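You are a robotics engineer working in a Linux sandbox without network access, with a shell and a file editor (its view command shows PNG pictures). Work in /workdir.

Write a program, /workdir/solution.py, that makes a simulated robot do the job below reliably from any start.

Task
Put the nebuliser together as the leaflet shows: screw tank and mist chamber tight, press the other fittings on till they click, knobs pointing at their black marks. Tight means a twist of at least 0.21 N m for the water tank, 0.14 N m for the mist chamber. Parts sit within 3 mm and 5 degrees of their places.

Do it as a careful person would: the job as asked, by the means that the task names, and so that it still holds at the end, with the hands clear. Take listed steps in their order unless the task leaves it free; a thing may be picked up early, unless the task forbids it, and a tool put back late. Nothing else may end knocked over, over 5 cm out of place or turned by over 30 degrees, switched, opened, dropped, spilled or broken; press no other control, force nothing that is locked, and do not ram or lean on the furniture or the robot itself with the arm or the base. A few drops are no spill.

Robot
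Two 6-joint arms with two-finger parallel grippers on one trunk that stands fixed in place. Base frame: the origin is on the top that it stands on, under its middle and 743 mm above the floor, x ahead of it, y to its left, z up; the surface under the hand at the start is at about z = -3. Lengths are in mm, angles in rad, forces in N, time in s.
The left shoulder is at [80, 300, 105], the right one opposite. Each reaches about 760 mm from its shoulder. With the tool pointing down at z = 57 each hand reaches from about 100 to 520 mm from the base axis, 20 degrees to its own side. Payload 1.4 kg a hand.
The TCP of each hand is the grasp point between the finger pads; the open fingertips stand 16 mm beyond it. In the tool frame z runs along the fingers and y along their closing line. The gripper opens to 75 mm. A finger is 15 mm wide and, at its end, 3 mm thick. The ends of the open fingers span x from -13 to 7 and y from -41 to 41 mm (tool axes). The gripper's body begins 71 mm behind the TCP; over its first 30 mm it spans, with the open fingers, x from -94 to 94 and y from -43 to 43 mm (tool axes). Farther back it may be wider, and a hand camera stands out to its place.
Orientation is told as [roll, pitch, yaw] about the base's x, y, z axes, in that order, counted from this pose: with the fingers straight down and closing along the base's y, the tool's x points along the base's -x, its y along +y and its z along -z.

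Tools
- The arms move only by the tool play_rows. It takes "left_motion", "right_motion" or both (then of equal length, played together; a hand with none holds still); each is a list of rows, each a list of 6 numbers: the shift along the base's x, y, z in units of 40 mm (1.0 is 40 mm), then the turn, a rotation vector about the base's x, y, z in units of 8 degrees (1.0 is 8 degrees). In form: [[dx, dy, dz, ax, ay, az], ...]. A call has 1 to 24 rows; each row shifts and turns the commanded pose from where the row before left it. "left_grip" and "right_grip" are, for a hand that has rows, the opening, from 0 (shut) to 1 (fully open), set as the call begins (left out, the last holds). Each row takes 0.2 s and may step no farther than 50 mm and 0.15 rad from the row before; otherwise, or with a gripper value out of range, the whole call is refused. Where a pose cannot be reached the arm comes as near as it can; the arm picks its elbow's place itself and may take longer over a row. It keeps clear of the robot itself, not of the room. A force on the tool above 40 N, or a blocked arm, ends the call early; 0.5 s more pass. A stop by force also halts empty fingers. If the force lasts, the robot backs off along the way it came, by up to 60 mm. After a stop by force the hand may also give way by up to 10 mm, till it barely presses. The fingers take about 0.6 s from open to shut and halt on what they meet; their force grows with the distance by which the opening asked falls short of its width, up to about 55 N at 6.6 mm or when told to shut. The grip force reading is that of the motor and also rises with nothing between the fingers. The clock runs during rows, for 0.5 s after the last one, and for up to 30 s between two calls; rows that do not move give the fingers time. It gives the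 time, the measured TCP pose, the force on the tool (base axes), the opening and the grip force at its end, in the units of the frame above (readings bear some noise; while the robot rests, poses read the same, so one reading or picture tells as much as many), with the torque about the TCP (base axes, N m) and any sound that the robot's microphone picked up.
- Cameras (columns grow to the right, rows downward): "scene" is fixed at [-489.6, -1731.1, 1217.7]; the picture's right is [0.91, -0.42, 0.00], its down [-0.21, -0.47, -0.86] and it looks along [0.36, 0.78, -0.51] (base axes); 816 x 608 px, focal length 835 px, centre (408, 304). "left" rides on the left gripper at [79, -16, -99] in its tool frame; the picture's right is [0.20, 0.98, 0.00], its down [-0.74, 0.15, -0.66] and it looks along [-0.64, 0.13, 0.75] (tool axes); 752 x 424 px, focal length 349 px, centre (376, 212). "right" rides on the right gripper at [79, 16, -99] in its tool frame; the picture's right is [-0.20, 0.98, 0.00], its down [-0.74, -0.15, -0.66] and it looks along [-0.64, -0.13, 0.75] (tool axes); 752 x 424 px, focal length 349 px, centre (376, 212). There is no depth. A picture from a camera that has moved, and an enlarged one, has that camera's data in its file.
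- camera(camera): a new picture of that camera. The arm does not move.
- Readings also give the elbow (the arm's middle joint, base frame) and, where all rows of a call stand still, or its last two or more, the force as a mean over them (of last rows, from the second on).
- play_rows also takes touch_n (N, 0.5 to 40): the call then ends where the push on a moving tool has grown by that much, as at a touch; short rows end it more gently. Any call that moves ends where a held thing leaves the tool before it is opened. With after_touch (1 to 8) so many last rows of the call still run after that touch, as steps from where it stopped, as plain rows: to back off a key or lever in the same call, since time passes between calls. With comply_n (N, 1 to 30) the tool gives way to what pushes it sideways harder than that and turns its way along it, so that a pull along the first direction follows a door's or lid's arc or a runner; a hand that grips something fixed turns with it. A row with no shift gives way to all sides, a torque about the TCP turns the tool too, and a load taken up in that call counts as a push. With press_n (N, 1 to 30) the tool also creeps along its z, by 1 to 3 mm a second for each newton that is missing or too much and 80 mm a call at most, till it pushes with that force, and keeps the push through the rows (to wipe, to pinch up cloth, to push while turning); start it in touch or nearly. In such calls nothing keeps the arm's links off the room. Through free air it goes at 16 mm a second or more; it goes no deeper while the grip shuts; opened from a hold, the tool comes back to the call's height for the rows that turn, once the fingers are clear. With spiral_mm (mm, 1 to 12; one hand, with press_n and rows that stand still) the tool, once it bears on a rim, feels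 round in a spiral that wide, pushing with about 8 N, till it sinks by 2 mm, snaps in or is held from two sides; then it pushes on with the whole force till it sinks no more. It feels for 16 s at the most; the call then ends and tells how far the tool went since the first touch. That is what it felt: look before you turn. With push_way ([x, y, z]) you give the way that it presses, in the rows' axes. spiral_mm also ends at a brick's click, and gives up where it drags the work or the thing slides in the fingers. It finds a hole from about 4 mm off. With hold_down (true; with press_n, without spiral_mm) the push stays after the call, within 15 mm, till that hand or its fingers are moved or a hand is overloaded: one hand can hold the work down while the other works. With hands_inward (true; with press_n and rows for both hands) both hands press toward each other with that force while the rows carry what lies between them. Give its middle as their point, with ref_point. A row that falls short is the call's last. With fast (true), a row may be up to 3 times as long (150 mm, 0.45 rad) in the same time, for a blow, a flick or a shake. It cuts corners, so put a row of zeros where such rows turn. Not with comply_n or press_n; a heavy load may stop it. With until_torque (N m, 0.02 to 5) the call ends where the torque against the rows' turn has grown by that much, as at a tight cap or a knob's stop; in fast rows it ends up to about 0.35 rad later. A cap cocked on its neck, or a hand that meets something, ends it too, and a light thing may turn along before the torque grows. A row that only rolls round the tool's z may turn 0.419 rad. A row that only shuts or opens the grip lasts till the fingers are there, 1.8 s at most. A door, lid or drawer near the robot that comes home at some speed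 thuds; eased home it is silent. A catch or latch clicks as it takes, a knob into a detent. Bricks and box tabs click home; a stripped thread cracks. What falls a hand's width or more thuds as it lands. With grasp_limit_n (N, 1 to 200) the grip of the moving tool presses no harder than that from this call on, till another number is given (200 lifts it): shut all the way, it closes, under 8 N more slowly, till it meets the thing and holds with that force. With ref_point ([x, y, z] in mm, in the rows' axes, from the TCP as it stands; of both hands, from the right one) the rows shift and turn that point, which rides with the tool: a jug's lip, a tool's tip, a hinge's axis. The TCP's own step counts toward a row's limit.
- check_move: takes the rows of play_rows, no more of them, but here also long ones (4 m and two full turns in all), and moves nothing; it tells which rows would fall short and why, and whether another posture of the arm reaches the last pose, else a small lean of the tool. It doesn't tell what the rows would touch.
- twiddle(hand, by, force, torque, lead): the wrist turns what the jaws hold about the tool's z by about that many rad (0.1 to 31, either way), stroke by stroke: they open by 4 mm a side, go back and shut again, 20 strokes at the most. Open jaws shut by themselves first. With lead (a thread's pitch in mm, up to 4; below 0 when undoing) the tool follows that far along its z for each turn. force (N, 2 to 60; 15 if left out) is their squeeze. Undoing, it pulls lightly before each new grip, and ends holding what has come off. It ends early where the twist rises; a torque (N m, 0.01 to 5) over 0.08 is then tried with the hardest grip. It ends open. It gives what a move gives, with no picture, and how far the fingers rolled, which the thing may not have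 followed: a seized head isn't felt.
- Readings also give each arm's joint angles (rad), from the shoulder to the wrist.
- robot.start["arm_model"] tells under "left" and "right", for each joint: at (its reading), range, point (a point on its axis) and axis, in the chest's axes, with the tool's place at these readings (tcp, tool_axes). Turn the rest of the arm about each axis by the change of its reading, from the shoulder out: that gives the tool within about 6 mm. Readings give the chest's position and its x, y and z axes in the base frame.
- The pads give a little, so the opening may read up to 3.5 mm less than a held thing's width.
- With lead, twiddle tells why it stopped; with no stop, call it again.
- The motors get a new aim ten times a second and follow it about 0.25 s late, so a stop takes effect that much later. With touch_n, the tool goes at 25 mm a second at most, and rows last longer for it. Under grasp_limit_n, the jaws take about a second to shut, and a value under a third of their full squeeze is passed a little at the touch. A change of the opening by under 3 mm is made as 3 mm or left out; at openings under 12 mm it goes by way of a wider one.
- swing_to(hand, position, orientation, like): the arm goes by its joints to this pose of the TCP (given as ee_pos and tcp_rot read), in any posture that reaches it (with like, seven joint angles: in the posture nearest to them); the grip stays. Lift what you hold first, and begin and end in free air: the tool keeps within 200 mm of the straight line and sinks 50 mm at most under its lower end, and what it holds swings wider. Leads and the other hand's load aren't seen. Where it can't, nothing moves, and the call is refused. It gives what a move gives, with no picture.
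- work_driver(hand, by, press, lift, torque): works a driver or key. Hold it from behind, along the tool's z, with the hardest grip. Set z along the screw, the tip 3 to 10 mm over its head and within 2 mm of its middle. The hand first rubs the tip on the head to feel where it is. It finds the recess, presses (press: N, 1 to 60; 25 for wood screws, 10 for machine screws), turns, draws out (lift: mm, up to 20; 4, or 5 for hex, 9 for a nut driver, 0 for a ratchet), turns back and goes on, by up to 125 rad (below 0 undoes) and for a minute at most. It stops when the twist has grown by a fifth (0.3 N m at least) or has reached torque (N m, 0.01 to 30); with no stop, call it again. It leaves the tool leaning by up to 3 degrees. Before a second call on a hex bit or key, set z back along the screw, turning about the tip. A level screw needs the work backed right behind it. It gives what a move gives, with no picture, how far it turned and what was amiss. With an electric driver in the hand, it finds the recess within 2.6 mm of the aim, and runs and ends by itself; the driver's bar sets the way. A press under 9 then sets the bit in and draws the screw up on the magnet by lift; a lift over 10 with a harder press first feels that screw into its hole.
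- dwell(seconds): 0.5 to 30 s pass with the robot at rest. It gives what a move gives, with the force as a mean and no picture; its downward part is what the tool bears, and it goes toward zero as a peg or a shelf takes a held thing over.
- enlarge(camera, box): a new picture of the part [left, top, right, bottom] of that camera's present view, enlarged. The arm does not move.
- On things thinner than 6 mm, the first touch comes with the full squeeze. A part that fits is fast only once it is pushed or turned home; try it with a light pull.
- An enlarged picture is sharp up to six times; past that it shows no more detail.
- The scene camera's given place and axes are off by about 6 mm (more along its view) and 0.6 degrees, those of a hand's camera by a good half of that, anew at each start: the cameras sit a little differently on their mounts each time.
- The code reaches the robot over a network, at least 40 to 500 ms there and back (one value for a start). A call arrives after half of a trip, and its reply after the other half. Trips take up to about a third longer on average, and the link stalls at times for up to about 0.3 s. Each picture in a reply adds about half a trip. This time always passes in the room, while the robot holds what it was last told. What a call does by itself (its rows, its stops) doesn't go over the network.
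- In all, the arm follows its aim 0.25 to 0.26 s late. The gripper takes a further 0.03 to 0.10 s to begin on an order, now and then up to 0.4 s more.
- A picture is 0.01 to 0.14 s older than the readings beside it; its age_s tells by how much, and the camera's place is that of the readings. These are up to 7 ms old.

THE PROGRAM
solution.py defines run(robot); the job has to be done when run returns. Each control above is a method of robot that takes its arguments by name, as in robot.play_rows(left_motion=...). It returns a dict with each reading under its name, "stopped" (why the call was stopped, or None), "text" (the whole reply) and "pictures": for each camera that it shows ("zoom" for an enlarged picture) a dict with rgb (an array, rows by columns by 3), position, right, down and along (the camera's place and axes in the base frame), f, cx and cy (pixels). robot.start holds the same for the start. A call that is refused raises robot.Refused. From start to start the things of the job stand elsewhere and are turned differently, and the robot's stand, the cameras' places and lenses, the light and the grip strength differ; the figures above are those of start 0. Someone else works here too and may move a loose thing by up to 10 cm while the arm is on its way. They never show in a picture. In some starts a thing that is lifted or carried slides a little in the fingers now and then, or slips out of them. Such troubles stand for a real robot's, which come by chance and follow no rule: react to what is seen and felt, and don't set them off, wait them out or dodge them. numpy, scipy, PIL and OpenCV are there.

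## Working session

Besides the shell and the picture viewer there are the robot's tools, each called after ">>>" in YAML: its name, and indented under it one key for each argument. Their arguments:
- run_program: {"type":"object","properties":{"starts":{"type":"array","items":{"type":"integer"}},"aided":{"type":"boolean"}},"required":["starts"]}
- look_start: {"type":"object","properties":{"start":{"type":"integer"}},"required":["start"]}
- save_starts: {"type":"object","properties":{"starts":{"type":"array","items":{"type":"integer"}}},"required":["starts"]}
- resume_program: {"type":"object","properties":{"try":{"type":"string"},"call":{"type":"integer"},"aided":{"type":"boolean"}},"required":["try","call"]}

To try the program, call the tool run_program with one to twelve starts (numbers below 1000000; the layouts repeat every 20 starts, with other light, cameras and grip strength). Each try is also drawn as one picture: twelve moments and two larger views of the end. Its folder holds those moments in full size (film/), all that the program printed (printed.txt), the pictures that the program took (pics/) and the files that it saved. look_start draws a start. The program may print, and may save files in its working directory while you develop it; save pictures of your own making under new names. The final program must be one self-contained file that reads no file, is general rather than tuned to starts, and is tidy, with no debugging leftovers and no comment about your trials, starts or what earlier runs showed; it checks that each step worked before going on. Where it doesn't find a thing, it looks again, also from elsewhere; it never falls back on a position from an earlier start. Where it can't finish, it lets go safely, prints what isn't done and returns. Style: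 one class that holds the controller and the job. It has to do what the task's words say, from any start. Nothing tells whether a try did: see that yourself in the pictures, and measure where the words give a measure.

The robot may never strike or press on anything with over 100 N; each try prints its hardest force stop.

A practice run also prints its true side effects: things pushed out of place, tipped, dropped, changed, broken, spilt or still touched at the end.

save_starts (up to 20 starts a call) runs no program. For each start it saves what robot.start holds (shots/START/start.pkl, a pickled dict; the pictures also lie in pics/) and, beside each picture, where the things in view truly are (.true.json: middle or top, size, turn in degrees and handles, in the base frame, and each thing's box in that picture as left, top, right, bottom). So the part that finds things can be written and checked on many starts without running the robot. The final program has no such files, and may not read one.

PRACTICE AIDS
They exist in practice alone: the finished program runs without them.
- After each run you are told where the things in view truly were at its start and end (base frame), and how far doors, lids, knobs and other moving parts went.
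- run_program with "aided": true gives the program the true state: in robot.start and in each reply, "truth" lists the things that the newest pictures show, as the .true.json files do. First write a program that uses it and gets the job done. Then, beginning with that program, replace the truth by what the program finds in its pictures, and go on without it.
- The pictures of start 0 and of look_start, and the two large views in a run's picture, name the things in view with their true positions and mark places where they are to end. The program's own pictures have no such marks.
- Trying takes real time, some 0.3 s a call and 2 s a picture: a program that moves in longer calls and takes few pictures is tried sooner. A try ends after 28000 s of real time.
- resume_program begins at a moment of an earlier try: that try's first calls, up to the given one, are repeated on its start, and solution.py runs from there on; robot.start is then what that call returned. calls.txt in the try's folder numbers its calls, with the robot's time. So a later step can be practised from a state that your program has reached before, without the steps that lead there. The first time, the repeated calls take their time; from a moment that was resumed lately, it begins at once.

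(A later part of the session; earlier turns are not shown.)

```bash
cd /workdir && cat src/f_belief.py src/h_find.py dev/full.py dev/harness.py dev/whole.py dev/p.sh
```

```text
class Assembler:
    """Keeps a Kalman estimate of the arms' errors and the things' places, and does the job with it."""

    def __init__(self, robot):
        self.robot = robot
        self.reading = robot.start
        self.arms = {hand: arm_from(robot.start, hand) for hand in HANDS}
        self.motors = {hand: self.read_motors(hand) for hand in HANDS}
        self.command = dict(self.motors)
        self.band = {hand: np.array([-STICKING, STICKING]) for hand in HANDS}  # the leads at which the joints move
        self.slack = {hand: np.zeros(6) for hand in HANDS}
        self.scene_camera = develop(robot.start["pictures"]["scene"]).told
        self.anchors = {}  # thing: (what carries it, its pose on that)
        self.spots = []  # places where a part has stood, so that another can be put down there
        self.heard = ""
        doubts = {"size": [0.05], "table": [6], "unit": [5, 5, 0.05], "scene": [6, 6, 12] + [0.01] * 3}
        for hand in HANDS:
            doubts.update({(hand, "zero"): [0.025, 0.025, 0.025, 0.03, 0.03, 0.045],
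                           (hand, "sag"): [1e-5, 0.004, 0.004, 0.015, 0.015, 1e-5],
                           (hand, "play"): PLAY,
                           (hand, "base"): [6, 6, 3, 0.012, 0.012, 0.002],
                           (hand, "mount"): [3, 3, 6, 0.005, 0.005, 0.005]})
        doubts.update({name: [1] * 6 for name in PARTS})
        ends = np.cumsum([len(doubt) for doubt in doubts.values()])
        self.slots = {key: np.arange(end - len(doubts[key]), end) for key, end in zip(doubts, ends)}
        self.state = np.zeros(ends[-1])
        self.covariance = np.diag(np.concatenate(list(doubts.values())) ** 2)

    def call(self, control, **arguments):
        try:
            reply = getattr(self.robot, control)(**arguments)
        except self.robot.Refused as refusal:
            raise Setback(f"{control} was refused ({refusal})")
        self.heard += "".join(line for line in reply["text"].splitlines() if line.startswith("heard"))
        return reply

    # ------------------------------------------------------------ what is believed

    @property
    def size(self):
        return 1 + self.state[0]

    @property
    def table(self):
        return self.state[1]

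    def read_motors(self, hand):
        axes = Rotation.from_euler("xyz", self.reading[hand + "_tcp_rot"]).as_matrix() @ FINGERS_DOWN
        joints = np.array(self.reading[hand + "_joint angles"])[JOINTS]
        return refined(self.arms[hand], joints, pose(self.reading[hand + "_ee_pos"], axes), JOINT_NOISE)

    def joints(self, hand):
        return self.motors[hand] + self.slack[hand]

    def opening(self, hand):
        return self.reading[hand + "_gripper_width"]

    def footing(self, hand, state):
        """How the arm's base stands against where it is told to."""
        base = self.arms[hand].points[0]
        return pose(base) @ nudge(state[self.slots[hand, "base"]]) @ pose(-base)

    def joint_errors(self, hand, joints, state):
        points, axes, tool = joint_lines(self.arms[hand], joints)
        lever = (tool[..., :3, :] @ [-44, 0, -120, 1])[..., None, :] - points
        weight = (axes[..., 1] * lever[..., 0] - axes[..., 0] * lever[..., 1]) / 100
        zero, sag, play = (state[self.slots[hand, key]] for key in ("zero", "sag", "play"))
        return zero + sag * weight + play

    def tool(self, hand, joints=None, state=None):
        """Where the tool truly is at these joint readings."""
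        joints = self.joints(hand) if joints is None else joints
        state = self.state if state is None else state
        return self.footing(hand, state) @ forward(self.arms[hand], joints + self.joint_errors(hand, joints, state))

    def posture(self, hand, tools):
        """The joint readings at which the tool truly has these poses."""
        true = backward(self.arms[hand], inverse(self.footing(hand, self.state)) @ tools)
        return true - self.joint_errors(hand, true - self.joint_errors(hand, true, self.state), self.state)

    def frame(self, name, state=None):
        """The pose of the table, a hand, the unit or a part."""
        state = self.state if state is None else state
        if name == "table":
            return pose(state[1] * UP)
        if name in HANDS:
            return self.tool(name, state=state)
        carrier, anchor = self.anchors[name]
        error = state[self.slots[name]]
        return self.frame(carrier, state) @ anchor @ nudge([*error[:2], 0, 0, 0, error[2]] if name == "unit" else error)

    def seat(self, name):
        return self.frame("unit") @ pose(self.size * PARTS[name].seat)

    def carried_by(self, carrier):
        return [name for name in PARTS if name in self.anchors and self.anchors[name][0] == carrier]

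    def forget(self, key, doubt):
        slot = self.slots[key]
        self.state[slot] = self.covariance[slot] = self.covariance[:, slot] = 0
        self.doubt(key, doubt)

    def doubt(self, key, doubt):
        slot = self.slots[key]
        if key in PARTS and not PARTS[key].keyed:
            doubt = [*doubt[:5], 1e-4]
        self.covariance[slot, slot] += np.square(doubt)

    def believe(self, name, carrier, frame, doubt):
        """From now on the thing is taken to ride with the carrier, about at this pose."""
        self.anchors[name] = (carrier, inverse(self.frame(carrier)) @ frame)
        self.forget(name, doubt)

    # ------------------------------------------------------------ seeing

    def viewpoint(self, camera, state=None):
        state = self.state if state is None else state
        if camera == "scene":
            return self.scene_camera @ nudge(state[self.slots["scene"]])
        return self.tool(camera, state=state) @ self.arms[camera].mount @ nudge(state[self.slots[camera, "mount"]])

    def picture(self, camera, points=None):
        """A new view, enlarged round the given points of the room."""
        if points is None:
            shot = self.call("camera", camera=camera)["pictures"][camera]
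        else:
            whole = self.robot.start["pictures"][camera]
            extent = np.array(whole["rgb"].shape[1::-1])
            seen = apply(inverse(self.viewpoint(camera)), points)
            pixels = np.clip(extent / 2 + whole["f"] * seen[:, :2] / np.maximum(seen[:, 2:], 20), 0, extent)
            half = max((np.ptp(pixels, axis=0) / extent).max(), 1 / 6) * extent / 2
            middle = np.clip((pixels.min(0) + pixels.max(0)) / 2, half, extent - half)
            box = [int(round(value)) for value in (*(middle - half), *(middle + half))]
            shot = self.call("enlarge", camera=camera, box=box)["pictures"]["zoom"]
        view = develop(shot)
        view.camera = camera
        if camera in HANDS:
            arm = self.arms[camera]
            self.motors[camera] = refined(arm, self.motors[camera], view.told @ inverse(arm.mount), JOINT_NOISE / 5)
        return view

    def in_view(self, camera, names, state):
        """The things' poses in the camera's frame, with their size."""
        eye = inverse(self.viewpoint(camera, state))
        frames = []
        for name in names:
            if isinstance(name, tuple):
                hand, piece = name
                side = {"finger+": 0.5, "finger-": -0.5, "palm": 0}[piece]
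                frames.append(eye @ self.tool(hand, state=state) @ pose([0, side * self.opening(hand), 0]))
            else:
                frames.append(eye @ self.frame(name, state) * ([1 + state[0]] * 3 + [1]))
        return np.array(frames)

    def scenery(self, camera):
        """Everything known that may show, or hide something, in that camera's view."""
        hands = HANDS if camera == "scene" else [camera]
        return list(self.anchors) + [(hand, piece) for hand in hands for piece in (*FINGERS, "palm")]

    def match(self, view, names):
        """Fits the things' edges to the view. Gives how well they fit (0 to 1) and the estimate that follows."""
        camera = view.camera
        keys = ["size", "table", "unit"] + [name for name in names if name in PARTS]
        hands = {camera} | {self.anchors[name][0] for name in names if name in PARTS}
        keys += [key for key in self.slots if key == camera or (isinstance(key, tuple) and key[0] in hands)]
        active = np.concatenate([self.slots[key] for key in keys])
        root = np.linalg.cholesky(self.covariance[np.ix_(active, active)] + 1e-12 * np.eye(len(active)))
        gain = np.linalg.solve(root, self.covariance[active]).T
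        start = self.in_view(camera, names, self.state)
        slopes = np.array([self.in_view(camera, names, self.state + 1e-4 * column) - start for column in gain.T]) / 1e-4
        modes, strength = np.linalg.svd((slopes * [50, 50, 50, 1]).reshape(len(active), -1), full_matrices=False)[:2]
        modes = modes[:, strength > 0.005]
        gain, slopes = gain @ modes, np.tensordot(modes.T, slopes, 1)
        everything = names + [name for name in self.scenery(camera) if name not in names]
        meshes = [SHAPES[name[1] if isinstance(name, tuple) else name] for name in everything]

        def edges_at(guess, level, gap):
            frames = self.in_view(camera, everything, self.state + gain @ guess)
            return visible_edges(level, meshes, frames, range(len(names)), gap)

        quality, guess, certainty, edges = fit_edges(view, edges_at, slopes)
        learnt = gain @ (np.eye(len(guess)) - np.linalg.inv(certainty)) @ gain.T
        return SimpleNamespace(quality=quality * (norm(guess) < 7), state=self.state + gain @ guess, covariance=self.covariance - learnt,
                               surprise=norm(guess), edges=edges)

    def fit(self, view, names, shift=None):
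        """Learns from the view where the things are. False if they aren't about where they were believed.

        `shift` tells how far the first of them may have gone unnoticed."""
        match = self.match(view, names)
        if shift is not None:
            known = self.covariance.copy()
            self.doubt(names[0], shift)
            shifted, self.covariance = self.match(view, names), known
            if shifted.quality > match.quality + 0.03:
                match = shifted
        if match.quality < GOOD_FIT:
            return False
        self.state, self.covariance = match.state, match.covariance
        return True

    def close_up(self, hand, name, margin):
        """A view of a part, enlarged to that many mm round it."""
        radius, top = PARTS[name].radius * self.size + margin, PARTS[name].height * self.size
        points = [(radius * np.cos(angle), radius * np.sin(angle), z)
                  for angle in np.arange(8) * np.pi / 4 for z in (-margin, top + margin / 2)]
        return self.picture(hand, apply(self.frame(name), points))

    def assembly(self):
        return ["unit"] + self.carried_by("unit")

    # ------------------------------------------------------------ finding things

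    def detect(self, view, name):
        raise NotImplementedError

    def search(self, names):
        """Looks over the table from one place after another till the things are found."""
        for x, y, yaw in LOOKOUTS:
            for hand, side in zip(HANDS, (1, -1)):
                if all(name in self.anchors for name in names):
                    return
                self.travel(hand, self.outlook(hand, np.array([x, side * y, self.table]), 330, side * yaw, 0), FULL_OPENING)
                view = self.picture(hand)
                for name in names:
                    if name not in self.anchors:
                        self.detect(view, name)
        missing = [name for name in names if name not in self.anchors]
        if missing:
            raise Setback("not found: " + ", ".join(missing))

    def locate(self, name):
        """Looks at where a thing was last, and searches for it if it is gone."""
        for _ in range(3):
            self.search([name])
            place = apply(self.frame(name), 20 * UP)
            hand = HANDS[int(place[1] < 0)]
            for yaw in (0, -np.sign(place[1]) * 0.8):
                self.travel(hand, self.outlook(hand, place, 280 if name == "unit" else 220, yaw), FULL_OPENING)
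                if name == "unit" and self.fit(self.picture(hand), self.assembly(), UNIT_PUSHED):
                    return
                if name != "unit" and self.fit(self.close_up(hand, name, 35), [name], STANDING):
                    return
            del self.anchors[name]
            self.detect(self.picture(hand), name)
        raise Setback(f"the {name} can't be made out")

    def survey(self):
        """Finds everything, and learns the arms' errors from seeing the fingers and the unit from several sides."""
        self.search(["unit"])
        for hand in HANDS:
            for distance, yaw, tilt in ((260, 0, 0.35), (230, 0.7, 0.2), (230, -0.7, 0.5)):
                self.travel(hand, self.outlook(hand, apply(self.frame("unit"), 50 * UP), distance, yaw, tilt))
                view = self.picture(hand)
                self.fit(view, [(hand, finger) for finger in FINGERS])
                self.fit(view, ["unit"])
        self.search(list(PARTS))

import glob,pickle,json,time
for _f in sorted(glob.glob('/workdir/src/*.py')): _s=globals().get('_s','')+open(_f).read()
open('/workdir/dev/_all.py','w').write(_s)
exec(compile(_s,'/workdir/dev/_all.py','exec'))
from util import sheet,runlog
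np.set_printoptions(suppress=True,linewidth=170)
def draw(view,Es,scale=1):
    im=(255*np.clip(view.rgb/200,0,1)**.7).astype(np.uint8)
    if scale!=1: im=cv2.resize(im,None,fx=scale,fy=scale,interpolation=cv2.INTER_AREA if scale<1 else cv2.INTER_CUBIC)
    for E in Es:
        for p,w in zip(E.pixel,getattr(E,'W',np.ones(len(E.body)))):
            u,v=np.round((p+.5)*scale-.5).astype(int); im[v:v+1+(scale>=1),u:u+1+(scale>=1)]=(255,255,0) if w>0.4 else (255,0,0)
    return im
def shot(n): return pickle.load(open(f'/workdir/shots/{n}/start.pkl','rb'))
import sys,os,copy,traceback
from full import *
class Spy:
    def __init__(s,robot): s.r=robot; s.start=robot.start; s.Refused=robot.Refused; s.n=0; s.truth={}; s.fresh=[]; s.upd(robot.start); s.said=set(); s.last=None
    def upd(s,o):
        if o.get('truth'): s.fresh=[t['name'] for t in o['truth']]
        for t in o.get('truth') or []: s.truth[t['name'].replace('nebuliser unit','unit')]=t
    def __getattr__(s,k):
        f=getattr(s.r,k)
        def g(**kw):
            s.n+=1; o=f(**kw); s.upd(o); s.last=o
            if k not in('camera','enlarge'):
                ex=[l for l in o['text'].split('\n') if l.strip() and not l.startswith(('left_','right_','chest','time_s')) and 'allow a turn' not in l]
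                if ex or o['stopped']: print(f'   #{s.n}',o['stopped'],ex)
            return o
        return g
def truepose(t,s=1):
    R=rot_z(np.radians(t['yaw'])); c=np.array([*t['centre'][:2],t['centre'][2]-t['size'][2]/2])
    if t['name']=='mouthpiece': c=c+R@[0,10.6*t['size'][1]/50.6,0]
    return pose(c,R)
def rr(x,n=1): return np.round(np.asarray(x,float),n).tolist()
class Dev(Assembler):
    verbose=True
    def __init__(s,robot,resume=None):
        spy=Spy(robot); s.logf=open('log.pkl','wb')
        if resume:
            d=pickle.load(open(resume,'rb')); spy.start=d.pop('_start'); spy.n=d.pop('_n'); spy.truth={**d.pop('_truth'),**spy.truth}
            super().__init__(spy); s.__dict__.update(d)
        else: super().__init__(spy)
    def snap(s): return {k:v for k,v in s.__dict__.items() if k not in('robot','logf')}|{'reading':{k:v for k,v in s.reading.items() if k!='pictures'}}
    def log(s,kind,**kw): pickle.dump(dict(kind=kind,n=s.robot.n,**kw),s.logf); s.logf.flush()
    def mark(s,tag):
        pickle.dump(s.snap()|dict(_start=s.robot.start,_n=s.robot.n,_truth=s.robot.truth),open(f'mark_{s.robot.n}.pkl','wb')); print(f'== {tag} @{s.robot.n} t={s.reading["time_s"]}')
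    def picture(s,camera,points=None):
        v=super().picture(camera,points); v.n=s.robot.n; v.meta={k:x for k,x in list(s.robot.last['pictures'].values())[0].items() if k!='rgb'}
        s.log('pic',meta=v.meta,camera=camera,snap=s.snap(),truth=s.robot.truth)
        return v
    def match(s,view,names):
        m=super().match(view,names)
        s.log('match',pic=getattr(view,'n',0),meta=getattr(view,'meta',None),camera=view.camera,names=names,snap=s.snap(),q=m.quality,sur=m.surprise,truth=s.robot.truth)
        if s.verbose: print(f'   fit #{getattr(view,"n",0)}',view.camera,[n if isinstance(n,str) else 'f' for n in names][:3],'q %.2f s %.1f'%(m.quality,m.surprise))
        return m
    def play(s,hand,commands,*a,**k):
        c0=s.command[hand]; m0=s.motors[hand]; r=super().play(hand,commands,*a,**k)
        s.log('play',hand=hand,c0=c0,m0=m0,commands=commands,m1=s.motors[hand],reading={k:v for k,v in s.reading.items() if k.startswith((hand,'time','stopped'))})
        return r
    def seed(s,noise=1.0):
        rng=np.random.default_rng(0)
        for name,t in s.robot.truth.items():
            if name in s.anchors or (name!='unit' and name not in PARTS): continue
            T=truepose(t)@pose([*rng.normal(size=2)*4*noise,0],rot_z(rng.normal()*0.04*noise)); T[2,3]=s.table+(name!='unit')*TRAY_FLOOR
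            s.believe(name,'table',T,[6,6,.06] if name=='unit' else [6,6,.7,.004,.004,.1 if PARTS[name].keyed else 1e-3])
    def detect(s,view,name):
        t=s.robot.truth.get(name)
        if name not in [f.replace('nebuliser ','') for f in s.robot.fresh]: return False
        p=apply(inverse(s.viewpoint(view.camera)),t['centre'])
        if not inside(view,project(view,p),25) or p[2]>480: return False
        if t['tilt']>10: raise RuntimeError('lying '+name)
        rng=np.random.default_rng(s.robot.n)
        T=truepose(t)@pose([*rng.normal(size=2)*2,0],rot_z(rng.normal()*0.04)); T[2,3]=s.table+(name!='unit')*TRAY_FLOOR
        s.believe(name,'table',T,[20,20,.08] if name=='unit' else STANDING)
        if not s.fit(view,[name]): del s.anchors[name]; return False
        if name not in('unit','pleated tube') and len(s.spots)<10: s.spots.append(s.frame(name)[:3,3])
        return True
    def note(s,tag,h,name,x):
        o=s.reading; print('    ',tag,rr(x,0),rr(s.off_seat(name)[:3,3]),'F',o[h+'_force'],'Tz',o[h+'_torque'][2],'w',o[h+'_gripper_width'])
    def plan(s,name):
        t=time.time(); l=super().plan(name); print('  plan',name,l.hand,'cost',rr(l.cost,2),'tilt',rr(np.degrees(np.arccos(-l.grasp[2,2]))),'w',rr(l.width),'relay' if l.goal is not None else '',rr(time.time()-t),'s'); return l
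    def insert(s,h,name,spin):
        print('  ALIGN',name,'err',s.err(name),*s.where(name)[:6]); s.log('align',name=name,err=s.err(name),where=s.where(name)); s._spin=spin; s.mark('over '+name); return super().insert(h,name,spin)
    def attempt(s,name):
        s.mark('attempt '+name); r=super().attempt(name); o=s.off_seat(name)
        print('  END',name,r,*s.where(name),'| seen',rr(o[:3,3]),rr(np.degrees(turn_of(o[:3,:3])))); s.log('end',name=name,ok=r,where=s.where(name),seen=o); return r
    def err(s,name,to='unit'):
        t=s.robot.truth
        if name not in t or to not in t: return None
        a=inverse(s.frame(to))@s.frame(name); b=inverse(truepose(t[to]))@truepose(t[name]); h=[0,0,t[name]['size'][2]/2]
        return rr(s.frame(to)[:3,:3]@(apply(a,h)-apply(b,h)))+[rr(np.degrees(np.arccos(min(1,a[2,2])))),t[name].get('tilt')]+([rr(np.degrees(turn_of(a[:3,:3]@b[:3,:3].T)[2]))] if PARTS[name].keyed else [])
    def where(s,name):
        t=s.robot.truth; k=t['unit']['size'][0]/230; b=inverse(truepose(t['unit']))@truepose(t[name])
        return 'off seat',rr(b[:3,3]/k-PARTS[name].seat),'yaw',rr(np.degrees(turn_of(b[:3,:3])[2])),'tilt',t[name].get('tilt'),'unit',t['unit']['centre'][:2],t['unit']['yaw']
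def readlog(run):
    out=[]
    with open(f'/workdir/runs/{run}/log.pkl','rb') as f:
        try:
            while 1: out.append(pickle.load(f))
        except EOFError: return out
import sys; sys.path.insert(0,'/workdir/dev')
from harness import *
def run(robot):
    A=Dev(robot); t=time.time()
    try: A.assemble()
    except Exception: traceback.print_exc(file=sys.stdout)
    print('real',time.time()-t,' '*2500)
#!/bin/bash
# p.sh RUN [from-pattern] [lines]: the log without fits
grep -v -e '^   fit' -e 'torque grew' -e '^== over' -e "${X:-^     turn}" /workdir/runs/$1/printed.txt | sed -n "/${2:-.}/,\$p" | cut -c1-${W:-150} | sed 's/, / /g' | head -${3:-70}
```

```bash
cd /workdir && cat src/d_arm.py src/b_shapes.py dev/rep.py dev/see.py
```

```text
# ---------------------------------------------------------------- arms

HANDS = ("left", "right")
JOINTS = [0, 1, 3, 4, 5, 6]
FULL_OPENING = 75.0
SQUEEZE = 50  # N
JOINT_NOISE = 0.001
STIFFNESS = np.array([80, 80, 80, 10, 10, 10]) * 1000.0  # N mm for each rad that a command lies ahead
STICKING = np.array([0.004, 0.012, 0.011, 0.012, 0.009, 0.007])  # about how far a joint trails its command
BACKLASH = np.array([0.002, 0, 0, 0, 0.0015, 0.0006])  # how far a link trails its motor
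PLAY = np.array([0.001, 0.001, 0.001, 0.004, 0.002, 0.002])  # what stays unknown of that


def arm_from(start, hand):
    """An arm's kinematics and its camera's mount, as the robot tells them."""
    model = start["arm_model"][hand]
    chest = pose(start["chest position"], Rotation.from_matrix(np.array(start["chest axes"]).T).as_matrix())
    arm = SimpleNamespace(at=np.array(model["at"])[JOINTS], limits=np.array(model["range"])[JOINTS],
                          points=apply(chest, np.array(model["point"])[JOINTS]),
                          axes=unit_length(np.array(model["axis"])[JOINTS] @ chest[:3, :3].T))
    arm.tool = chest @ pose(model["tcp"], Rotation.from_matrix(np.array(model["tool_axes"]).T).as_matrix())
    arm.limits[2, 0] = 0.5  # the elbow is never stretched out
    arm.twists = np.zeros((6, 4, 4))
    for twist, axis, point in zip(arm.twists, arm.axes, arm.points):
        twist[:3] = np.c_[np.cross(np.eye(3), axis), np.cross(point, axis)]
    arm.squares = arm.twists @ arm.twists
    arm.wrist = arm.points[5] + arm.axes[5] * ((arm.points[4] - arm.points[5]) @ arm.axes[5])
    arm.mount = inverse(arm.tool) @ develop(start["pictures"][hand]).told
    return arm


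def hinge(arm, joint, angle):
    angle = np.asarray(angle)[..., None, None]
    return np.eye(4) + np.sin(angle) * arm.twists[joint] + (1 - np.cos(angle)) * arm.squares[joint]


def links(arm, joints):
    """How each link has moved from the model's posture, for one posture or many."""
    steps = hinge(arm, slice(None), joints - arm.at)
    for joint in range(1, 6):
        steps[..., joint, :, :] = steps[..., joint - 1, :, :] @ steps[..., joint, :, :]
    return steps


def forward(arm, joints):
    return links(arm, joints)[..., 5, :, :] @ arm.tool


def joint_lines(arm, joints):
    """A point on each joint's axis, the axes, and the tool's pose."""
    moved = links(arm, joints)
    axes = (moved[..., :3, :3] @ arm.axes[:, :, None])[..., 0]
    points = (moved[..., :3, :3] @ arm.points[:, :, None])[..., 0] + moved[..., :3, 3]
    return points, axes, moved[..., 5, :, :] @ arm.tool


def strain(arm, joints, force):
    """How far the joints' commands must lie ahead for the tool to push with that force."""
    points, axes, tools = joint_lines(arm, joints)
    return (np.cross(axes, tools[..., None, :3, 3] - points) * force[..., None, :]).sum(-1) / STIFFNESS


def refined(arm, joints, tool, turn_noise):
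    """Joint readings made to agree with a finer reading of the tool's pose."""
    points, axes, near = joint_lines(arm, joints)
    weights = np.repeat([JOINT_NOISE / 0.08, JOINT_NOISE / turn_noise], 3)
    slopes = np.c_[np.cross(axes, near[:3, 3] - points), axes] * weights
    miss = np.concatenate(steps_between(np.array([near, tool])), axis=None) * weights
    return joints + np.linalg.solve(slopes @ slopes.T + np.eye(6), slopes @ miss)


def angle_about(axis, start, end):
    return np.arctan2(np.cross(start, end) @ axis, (start * end).sum(-1) - (start @ axis) * (end @ axis))


def backward(arm, tools):
    """The joint angles for tool poses, NaN where the arm is too short."""
    axes, points = arm.axes, arm.points
    rest = tools @ inverse(arm.tool)
    waist = angle_about(axes[0], arm.wrist - points[0], rest[..., :3, :] @ np.r_[arm.wrist, 1] - points[0])
    rest = hinge(arm, 0, -waist) @ rest
    across = np.cross(axes[1], rest[..., :3, :3] @ axes[5]) * np.sign(np.cross(axes[1], axes[5]) @ axes[4])
    pitch = angle_about(axes[1], axes[4], across)
    level = hinge(arm, 1, -pitch) @ rest
    swing = angle_about(axes[4], axes[5], level[..., :3, :3] @ axes[5])
    roll = angle_about(axes[5], axes[4], (hinge(arm, 4, -swing) @ level)[..., :3, :3] @ axes[4])
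    reach = (rest @ hinge(arm, 5, -roll) @ hinge(arm, 4, -swing))[..., :3, :] @ np.r_[points[3], 1] - points[1]
    upper, fore = points[2] - points[1], points[3] - points[2]
    cosine = ((reach ** 2).sum(-1) - upper @ upper - fore @ fore) / (2 * norm(upper) * norm(fore))
    elbow = np.arccos(np.where(abs(cosine) <= 0.99, cosine, np.nan)) - angle_about(axes[1], upper, fore)
    shoulder = angle_about(axes[1], upper + hinge(arm, 1, elbow)[..., :3, :3] @ fore, reach)
    return arm.at + np.stack([waist, shoulder, elbow, pitch - shoulder - elbow, swing, roll], -1)


def leeway(arm, joints):
    """How much a posture has to spare; below zero where it isn't to be taken.

    The joints must be within their ends, the hand off its own upper arm and its camera on the robot's side."""
    points, _, tools = joint_lines(arm, joints)
    shoulder = points[..., 1:2, :] - 14 * UP
    upper = points[..., 2:3, :] - shoulder
    hand = placed(tools, np.array([arm.mount[:3, 3], (0, 51, -51), (0, -51, -51), (-26, 0, 0)])) - shoulder
    share = np.clip((hand * upper).sum(-1) / (upper * upper).sum(-1), 0, 1)[..., None]
    apart = (norm(hand - share * upper, axis=-1) - [75, 65, 65, 105]).min(-1) / 200
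    ends = np.minimum(joints - arm.limits[:, 0], arm.limits[:, 1] - joints).min(-1)
    return np.nan_to_num(np.min([ends, apart, 0.3 - tools[..., 0, 0]], axis=0), nan=-1.0)


def hand_balls(arm, opening):
    """Balls (x, y, z, radius in the tool's frame) that cover the fingers, the gripper and its camera."""
    balls = []
    for z in (15, 9, 2, -6, -15, -25, -36, -47, -58):
        back = np.interp(z, (-54, -46, -38, 16), (-95, -68, -53, -4))
        thick = np.interp(z, (-55, -10, 16), (26, 7.5, 3)) / 2
        for x in np.linspace(7 - thick / 2, back + thick / 2, 3 + int((7 - back) / 16)):
            balls += [(x, side * (opening / 2 + thick), z, thick) for side in (1, -1)]
    balls += [(x, y, -78, 16) for x in (-5, -31, -57, -83) for y in (-33, -11, 11, 33)]
    balls += [(-44, 0, z, 32) for z in (-110, -140, -170)]
    camera = apply(arm.mount, [0, 0, -11])
    balls += [(*camera, 21)] + [(*(camera + share * ([-16, 0, -120] - camera)), 10) for share in (0.3, 0.5, 0.7)]
    return np.array(balls)


def bulk_distance(points, bulk):
    """Distance to the nearest of upright prisms (x, y, core x, core y, radius, bottom, top)."""
    bulk, points = np.asarray(bulk, float), points[..., None, :]
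    over = abs(points[..., :2] - bulk[:, :2]) - bulk[:, 2:4]
    side = norm(np.maximum(over, 0), axis=-1) + np.minimum(over.max(-1), 0) - bulk[:, 4]
    end = np.maximum(bulk[:, 5] - points[..., 2], points[..., 2] - bulk[:, 6])
    return (np.hypot(np.maximum(side, 0), np.maximum(end, 0)) + np.minimum(np.maximum(side, end), 0)).min(-1)


def blend(start, end, count):
    """Poses on the straight way from one to another, without the first."""
    turn = turn_of(end[:3, :3] @ start[:3, :3].T)
    return np.array([pose(start[:3, 3] + share * (end[:3, 3] - start[:3, 3]), rot(share * turn) @ start[:3, :3])
                     for share in np.arange(1, count + 1) / count])


def raised(frame, height):
    return pose(height * UP) @ frame


def placed(frames, points):
    """The points at each of many poses."""
    return points @ np.swapaxes(frames[..., :3, :3], -1, -2) + frames[..., None, :3, 3]


def separation(one, other):
    """How far two poses are apart, a turn counted at a lever of 40 mm."""
    return np.hypot(norm(one[:3, 3] - other[:3, 3]), 40 * norm(turn_of(one[:3, :3] @ other[:3, :3].T)))


def tool_axes(yaw, tilt):
    """Fingers that close level and lean by `tilt` from straight down toward `yaw`."""
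    return rot_z(yaw) @ rot([0, -tilt, 0]) @ FINGERS_DOWN


def steps_between(tools):
    """The shifts and the rotation vectors that lead from each pose to the next."""
    return np.diff(tools[:, :3, 3], axis=0), turn_of(tools[1:, :3, :3] @ tools[:-1, :3, :3].transpose(0, 2, 1))


def between(postures, marks):
    """The postures at fractional indices."""
    return np.array([np.interp(marks, np.arange(len(postures)), column) for column in np.transpose(postures)]).T


def in_short_steps(arm, postures):
    """The postures, with more put in where a step is too long for a row."""
    shifts, turns = steps_between(forward(arm, postures))
    counts = 1 + np.maximum(norm(shifts, axis=1) / 44, norm(turns, axis=1) / 0.135).astype(int)
    step, rank = spread(counts)
    return between(postures, np.r_[0, step + (rank + 1) / counts[step]])


def paced(arm, stops, pace):
    """Postures along the stops, the tool going about `pace` mm from each to the next and less at the ends."""
    path = between(stops, np.linspace(0, len(stops) - 1, 8 * len(stops) - 7))
    shifts, turns = steps_between(forward(arm, path))
    rows = np.r_[0, np.cumsum(np.maximum(norm(shifts, axis=1), 300 * norm(turns, axis=1)) / pace + 1e-9)]
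    count = int(np.ceil(rows[-1] + min(rows[-1], 2)))
    speed = np.minimum(np.minimum(np.arange(count), np.arange(count)[::-1]) + 1, 3)
    return between(path, np.interp(np.r_[0, np.cumsum(speed)] * rows[-1] / speed.sum(), rows, np.arange(len(path))))


def other_hand(hand):
    return HANDS[hand == "left"]


def unit_shape():
    deck, socket, well, bay = 50, (-64, 0), (12, 30), (76, 30)
    pieces = [
        block(["navy", "white", "white"], (92.98, 45.98), [(21.74, 3.87), (22.06, 14.01), (22.06, 44.74), (18.06, deck)]),
        turned("navy", [(32.79, deck), (32.79, 61.55), (30.93, 61.55), (28.62, 58.01), (28.62, deck)], socket),
        turned("steel", [(10.94, deck + 1e-1), (0, deck + 1e-1)], socket, 32),
        turned("navy", [(18.12, deck), (18.12, 63.16), (16.0, 63.16), (14.74, 61.1), (14.74, deck)], well),
        boxy("navy", (25.43, 13.37), [(3.43, deck), (3.43, 67.37), (1.59, 67.37), (0, 64.78), (0, deck)], bay, 1)]
    sweep = np.linspace(-0.68, 1.16, 12)
    for x, paint in ((12, "orange"), (76, "teal")):
        middle = np.array([x, -34, deck + 1e-1])
        arc = np.c_[np.cos(sweep), np.sin(sweep), 0 * sweep]
        pieces += [turned("grey", [(3.95, deck), (3.95, 61.38), (0, 61.38)], middle[:2], 16),
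                   patch(paint, middle + np.vstack([20.23 * arc, 17.3 * arc[::-1]])),
                   patch("black", middle + [(-3.47, 23.99, 0), (0, 16.14, 0), (3.47, 23.99, 0)])]
    return join(*pieces)


def tank_shape():
    return turned("water", [(26, 0), (28.06, 3.1), (28.06, 31.9), (25.9, 32.1), (25.9, 40.8), (24.2, 41.7),
                            (22.9, 40.8), (22.9, 3.5), (0, 3.5)])


def cup_shape():
    return turned("green", [(17.28, 0), (22.26, 20.96), (22.26, 26.3), (25.7, 26.3), (25.7, 27.76), (22.26, 27.76),
                            (22.26, 38), (20.27, 38), (19.14, 35.94), (19.14, 20.96), (14.96, 3.1), (0, 3.1)])


def baffle_shape():
    return turned("red", [(14.1, 1.0), (14.1, 2.55), (2.85, 2.55), (2.85, 29.9), (15.0, 29.9), (15.0, 31.9),
                          (5.95, 37.3), (5.95, 52.45), (5.0, 54.0), (0, 54.0)], sides=36)


def chamber_shape():
    return turned(["grey", "clear", "clear", "white", "white", "white", "grey", "clear"],
                  [(29.8, 0), (29.8, 15.3), (29.75, 35.65), (11.05, 49.9), (11.05, 61.8), (9.65, 64.0), (7.9, 64.0),
                   (7.9, 49.9), (0, 49.9)])


def filter_shape():
    return turned("yellow", [(12.6, 0), (14, 2.2), (14, 25.64), (12.5, 28), (0, 28)])


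def battery_shape():
    label = [(-20, -13, 22.7), (20, -13, 22.7), (20, -13, 43.8), (-20, -13, 43.8)]
    return join(block("black", (22.5, 10.5), [(1.3, 0), (2.5, 2), (2.5, 48.4), (0.8, 50), (0, 50)]),
                patch("label", np.array(label) - [0, 1e-1, 0]))


def cover_shape():
    rings = [(r, 32) for r in (20.7, 15.1, 13.45, 10.07, 8.38, 5.07, 3.35, 0)]
    return turned(["grey"] * 2 + ["grey", "black"] * 4, [(22, 0), (22, 29.5)] + rings)


def knob_shape(paint):
    pointer = [[(-1.25, 0.6, z), (1.25, 0.6, z), (1.25, 12.9, z), (-1.25, 12.9, z)] for z in (18, 18.6)]
    return join(turned(paint, [(14, 0), (14, 15.4), (12.48, 18), (0, 18)]),
                skin(pointer, ["white"]), plain(patch("white", pointer[1])))


def tube_shape():
    return turned("blue", [(14.7, 0), (14.7, 29.3), (11.05, 32.0), (11.05, 42.7), (9.6, 45.0), (7.9, 45.0),
                           (7.9, 0)])


def mouthpiece_shape():
    angle = np.arange(24) * np.pi / 12
    spout = pose([0, 0, 20.83], rot([-0.18, 0, 0]))
    ovals = [apply(spout, np.c_[a * np.cos(angle), np.full(24, -y), b * np.sin(angle)])
             for a, b, y in ((10.98, 8.6, 8), (13.03, 3.9, 36.15), (11.2, 2.57, 36.15), (0, 0, 36.15))]
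    return join(turned("white", [(14.7, 0), (14.7, 25.6), (10.68, 31.6), (0, 31.6)]),
                skin(ovals, ["white", "white", "black"]))


def finger_shape(side):
    """One finger in the tool's frame, its pad at y = 0."""
    cuts = ((-62, 7, -95, 3.86, 26.6), (-55.28, 7, -95, 3.86, 26.6), (-38, 7, -52.98, 2.82, 19.33),
            (-9.92, 7, -28.47, 0.98, 7.54), (16, 7, -4.72, 0, 2.91))
    rings = [[(front, side * inner, z), (front, side * outer, z), (back, side * outer, z),
              (back, side * inner, z)][::side] for z, front, back, inner, outer in cuts]
    return join(skin(rings, ["finger"] * 4), plain(patch("finger", rings[-1])))


SHAPES = {
    "unit": unit_shape(), "water tank": tank_shape(), "dose cup": cup_shape(), "mist baffle": baffle_shape(),
    "mist chamber": chamber_shape(), "air filter": filter_shape(), "battery pack": battery_shape(),
    "filter cover": cover_shape(), "timer knob": knob_shape("orange"), "mist knob": knob_shape("teal"),
    "pleated tube": tube_shape(), "mouthpiece": mouthpiece_shape(),
    "finger+": finger_shape(1), "finger-": finger_shape(-1),
    "palm": plain(block("finger", (51, 62), [(1, -90), (1, -62)])),
}
SHAPES["palm"].points[:, 0] -= 44


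import re
def rep(p,name,new):
    """replace a top-level def or a method by name"""
    p='/workdir/src/'+p; s=open(p).read()
    m=re.search(r'^( *)def '+name+r'\(',s,re.M); a=m.start(); ind=len(m.group(1))
    e=re.compile(r'\n+(?= {0,%d}\S)|\n*\Z'%ind).search(s,m.end())
    open(p,'w').write(s[:a]+new.strip('\n')+s[e.start():])
def sub(p,old,new,count=1):
    p='/workdir/src/'+p; s=open(p).read(); assert s.count(old)==count,(old,s.count(old)); open(p,'w').write(s.replace(old,new))
from harness import *
from util import load
import sys
def findrun(r): return os.path.basename(sorted(glob.glob(f'/workdir/runs/{r}' if '_' in r else f'/workdir/runs/{int(r):03d}_*'))[0])
_J={}
def viewof(run,e):
    if run not in _J: _J[run]=[(f,json.load(open(f))) for f in sorted(glob.glob(f'/workdir/runs/{run}/pics/*.json'),key=lambda f:int(os.path.basename(f).split('_')[0]))]
    m=e['meta']; c=[f for f,j in _J[run] if all(np.allclose(j[k],m[k],atol=1e-3,rtol=0) for k in('position','along','f','cx','cy'))]
    c2=[f for f in c if dict(_J[run])[f].get('age_s')==m.get('age_s')]
    v=develop(load((c2 or c)[0][:-5])); v.camera=e['camera']; return v
def restore(e):
    A=Assembler.__new__(Assembler); A.__dict__.update(copy.deepcopy(e['snap'])); return A
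if __name__=='__main__':
    run=findrun(sys.argv[1]); L=readlog(run); ims=[]
    if sys.argv[2]=='list':
        lo,hi=(int(a) for a in sys.argv[3:5]) if len(sys.argv)>3 else (0,1e9)
        print('; '.join(f"{e['pic']} {str(e['names'][0])[-7:]}{'+' if len(e['names'])>1 else ''} {e['q']:.2f}/{e['sur']:.1f}" for e in L if e['kind']=='match' and lo<=e['pic']<=hi)); sys.exit()
    for n in map(int,sys.argv[2:]):
        es=[e for e in L if e['kind']=='match' and e['pic']==n]; Es=[]
        v=viewof(run,[e for e in L if e['kind']=='pic' and e['n']==n][0])
        for e in es[-3:]:
            A=restore(e); m=A.match(v,e['names']); Es.append(m.edges); print(n,e['names'][0],rr([m.quality,m.surprise],2),[rr(m.edges.W[m.edges.body==b].mean(),2) for b in np.unique(m.edges.body)] if hasattr(m.edges,'W') else '')
        ims.append(draw(v,Es,float(os.environ.get('K',0.8))))
    sheet(ims,int(os.environ.get('C',3 if len(ims)>4 else 2)) if len(ims)>1 else 1,'../pics/a.png'); print('drawn')
```

```bash
cd /workdir && X=zzz dev/p.sh 024_start5 'attempt water' 60
```

```text
== attempt water tank @46 t=112.1
  plan water tank left cost 0.22 tilt 15.0 w 59.4  0.2 s
  ALIGN water tank err [-0.5 -0.0 0.8 0.2 1] off seat [-0.8 -0.9 16.3] yaw 91.0 tilt 1
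     in 6.0 [0.1 -0.8 5.3] F [-0.3 -0.8 3.8] Tz 0.02 w 57.3
     turn 63.0 [0.6 -0.7 4.5] F [-4.2 1.3 2.4] Tz 0.15 w 57.3
     turn 110.0 [-0.4 1.5 6.0] F [-0.7 0.4 0.1] Tz -0.07 w 57.3
     turn 115.0 [-0.2 1.5 5.9] F [-0.1 1.0 -0.7] Tz -0.08 w 57.3
     turn 239.0 [1.0 -0.1 3.9] F [-2.9 4.0 3.0] Tz 0.12 w 57.3
     turn 406.0 [-0.2 0.2 1.3] F [-1.2 -0.4 -0.2] Tz 0.07 w 57.6
     turn 412.0 [0.1 -0.0 1.3] F [-0.6 -0.2 -0.3] Tz 0.13 w 57.6
     turn 418.0 [0.1 -0.0 1.3] F [0.0 0.1 -0.6] Tz 0.11 w 57.6
     turn 423.0 [0.2 -0.3 1.4] F [0.2 -0.8 0.1] Tz 0.11 w 57.6
     turn 429.0 [0.2 -0.2 1.3] F [0.1 -1.4 0.3] Tz 0.11 w 57.6
     turn 435.0 [0.4 -0.3 1.4] F [-0.3 -0.1 -0.4] Tz 0.13 w 57.9
     turn 441.0 [-0.1 0.2 1.2] F [-0.1 -0.9 0.4] Tz 0.19 w 57.9
     turn 446.0 [0.3 1.0 0.4] F [-3.4 0.4 4.8] Tz 1.34 w 57.9
     turn 452.0 [0.1 0.9 0.4] F [0.4 -1.6 4.0] Tz 1.12 w 57.9
  END water tank True off seat [0.3 -0.2 0.2] yaw 45.0 tilt 0 unit [287.0 173.0] 101.0 | seen [-0.2 -0.0 0.2] [0.1 0.6 -0.0]
== attempt dose cup @111 t=269.7
  plan dose cup left cost 2.04 tilt 5.0 w 47.2  0.1 s
  ALIGN dose cup err [1.2 -0.7 -1.8 0.1 0] off seat [0.5 0.8 33.4] yaw 76.0 tilt 0
     in 6.0 [0.7 -0.5 -0.8] F [1.6 -0.6 2.4] Tz 0.01 w 42.2
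     press 14.0 [0.7 -0.6 -2.2] F [0.5 -0.5 12.5] Tz 0.03 w 42.2
     press 20.0 [0.6 -0.7 -3.1] F [1.5 -0.7 19.9] Tz -0.04 w 42.2
  END dose cup True off seat [0.5 0.8 0.3] yaw 75.0 tilt 0 unit [287.0 173.0] 101.0 | seen [0.4 0.6 0.2] [0.1 0.1 0.0]
== attempt mist baffle @141 t=325.5
  plan mist baffle left cost 0.37 tilt 20.0 w 12.7  0.1 s
  ALIGN mist baffle err [0.8 -0.2 0.6 0.2 0] off seat [-0.4 1.0 39.4] yaw 75.0 tilt 0
     in 6.0 [-0.8 -0.3 -0.6] F [2.1 -2.0 5.1] Tz 0.02 w 11.5
     press 14.0 [-0.2 0.2 -1.5] F [0.2 -2.2 14.8] Tz 0.0 w 11.5
     press 20.0 [0.6 0.8 -2.2] F [1.3 -2.0 21.1] Tz -0.01 w 11.5
  END mist baffle True off seat [-1.5 0.2 0.6] yaw 75.0 tilt 0 unit [287.0 173.0] 101.0 | seen [-0.7 0.5 0.2] [-0.4 -0.0 -0.0]
== attempt mist chamber @169 t=379.3
  plan mist chamber left cost 0.43 tilt 15.0 w 63.1  0.1 s
  ALIGN mist chamber err [0.0 -0.1 0.1 0.1 0] off seat [-0.6 0.0 44.8] yaw 51.0 tilt 0
     in 6.0 [0.7 1.1 6.6] F [-1.0 1.3 -0.8] Tz -0.07 w 60.8
     turn 63.0 [0.8 0.7 4.9] F [-4.7 2.0 3.0] Tz 0.05 w 60.8
     turn 241.0 [1.9 0.4 3.2] F [-7.6 2.6 0.6] Tz 0.14 w 61.1
     turn 246.0 [-0.9 2.5 5.4] F [-0.6 -0.2 0.0] Tz -0.05 w 61.4
     turn 252.0 [-0.6 2.6 5.3] F [-2.0 0.7 -0.1] Tz -0.09 w 61.4
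     turn 258.0 [-0.8 2.7 5.2] F [-0.7 0.8 -0.7] Tz -0.06 w 61.4
     turn 264.0 [-0.5 2.5 5.2] F [0.4 0.9 0.1] Tz -0.08 w 61.4
     turn 424.0 [2.7 -0.1 2.9] F [-5.4 2.1 1.4] Tz 0.09 w 61.4
     turn 434.0 [-1.0 2.7 3.3] F [-1.4 0.4 0.2] Tz -0.05 w 61.4
     turn 444.0 [-0.5 2.6 3.3] F [-0.3 1.0 0.4] Tz -0.05 w 61.4
     turn 601.0 [2.8 -0.4 1.3] F [-4.6 1.3 3.1] Tz 0.09 w 61.4
     turn 607.0 [-0.0 2.2 1.1] F [-1.0 1.6 -0.3] Tz -0.09 w 61.4
     turn 613.0 [-0.1 1.9 1.0] F [-0.1 0.5 0.3] Tz -0.06 w 61.4
     turn 619.0 [0.2 2.2 0.9] F [-0.9 1.0 0.9] Tz -0.07 w 61.4
     turn 625.0 [0.1 1.6 0.8] F [0.1 0.8 0.3] Tz -0.02 w 61.4
     turn 631.0 [0.0 1.6 0.7] F [-1.0 1.1 0.2] Tz -0.08 w 61.4
     turn 642.0 [0.1 1.5 0.9] F [-0.5 0.9 0.1] Tz -0.05 w 61.4
     turn 681.0 [-0.8 -2.0 -0.2] F [-0.3 -0.6 0.7] Tz 0.14 w 60.5
     turn 687.0 [-0.8 -2.3 -0.2] F [-0.4 0.2 1.3] Tz 0.1 w 60.5
     turn 693.0 [-0.9 -2.2 -0.2] F [0.4 0.4 1.2] Tz 0.06 w 60.5
     turn 699.0 [-0.8 -2.4 -0.2] F [0.9 0.4 -0.2] Tz 0.11 w 60.5
     turn 704.0 [-0.8 -2.4 -0.2] F [0.2 0.1 1.9] Tz 0.08 w 60.5
     turn 710.0 [-0.7 -2.3 -0.2] F [-0.2 0.2 0.2] Tz 0.05 w 60.8
     turn 716.0 [-0.8 -2.4 -0.2] F [0.6 0.0 0.6] Tz 0.09 w 60.8
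     turn 722.0 [-0.6 -2.6 -0.2] F [0.3 -0.5 -0.6] Tz 0.1 w 60.8
```

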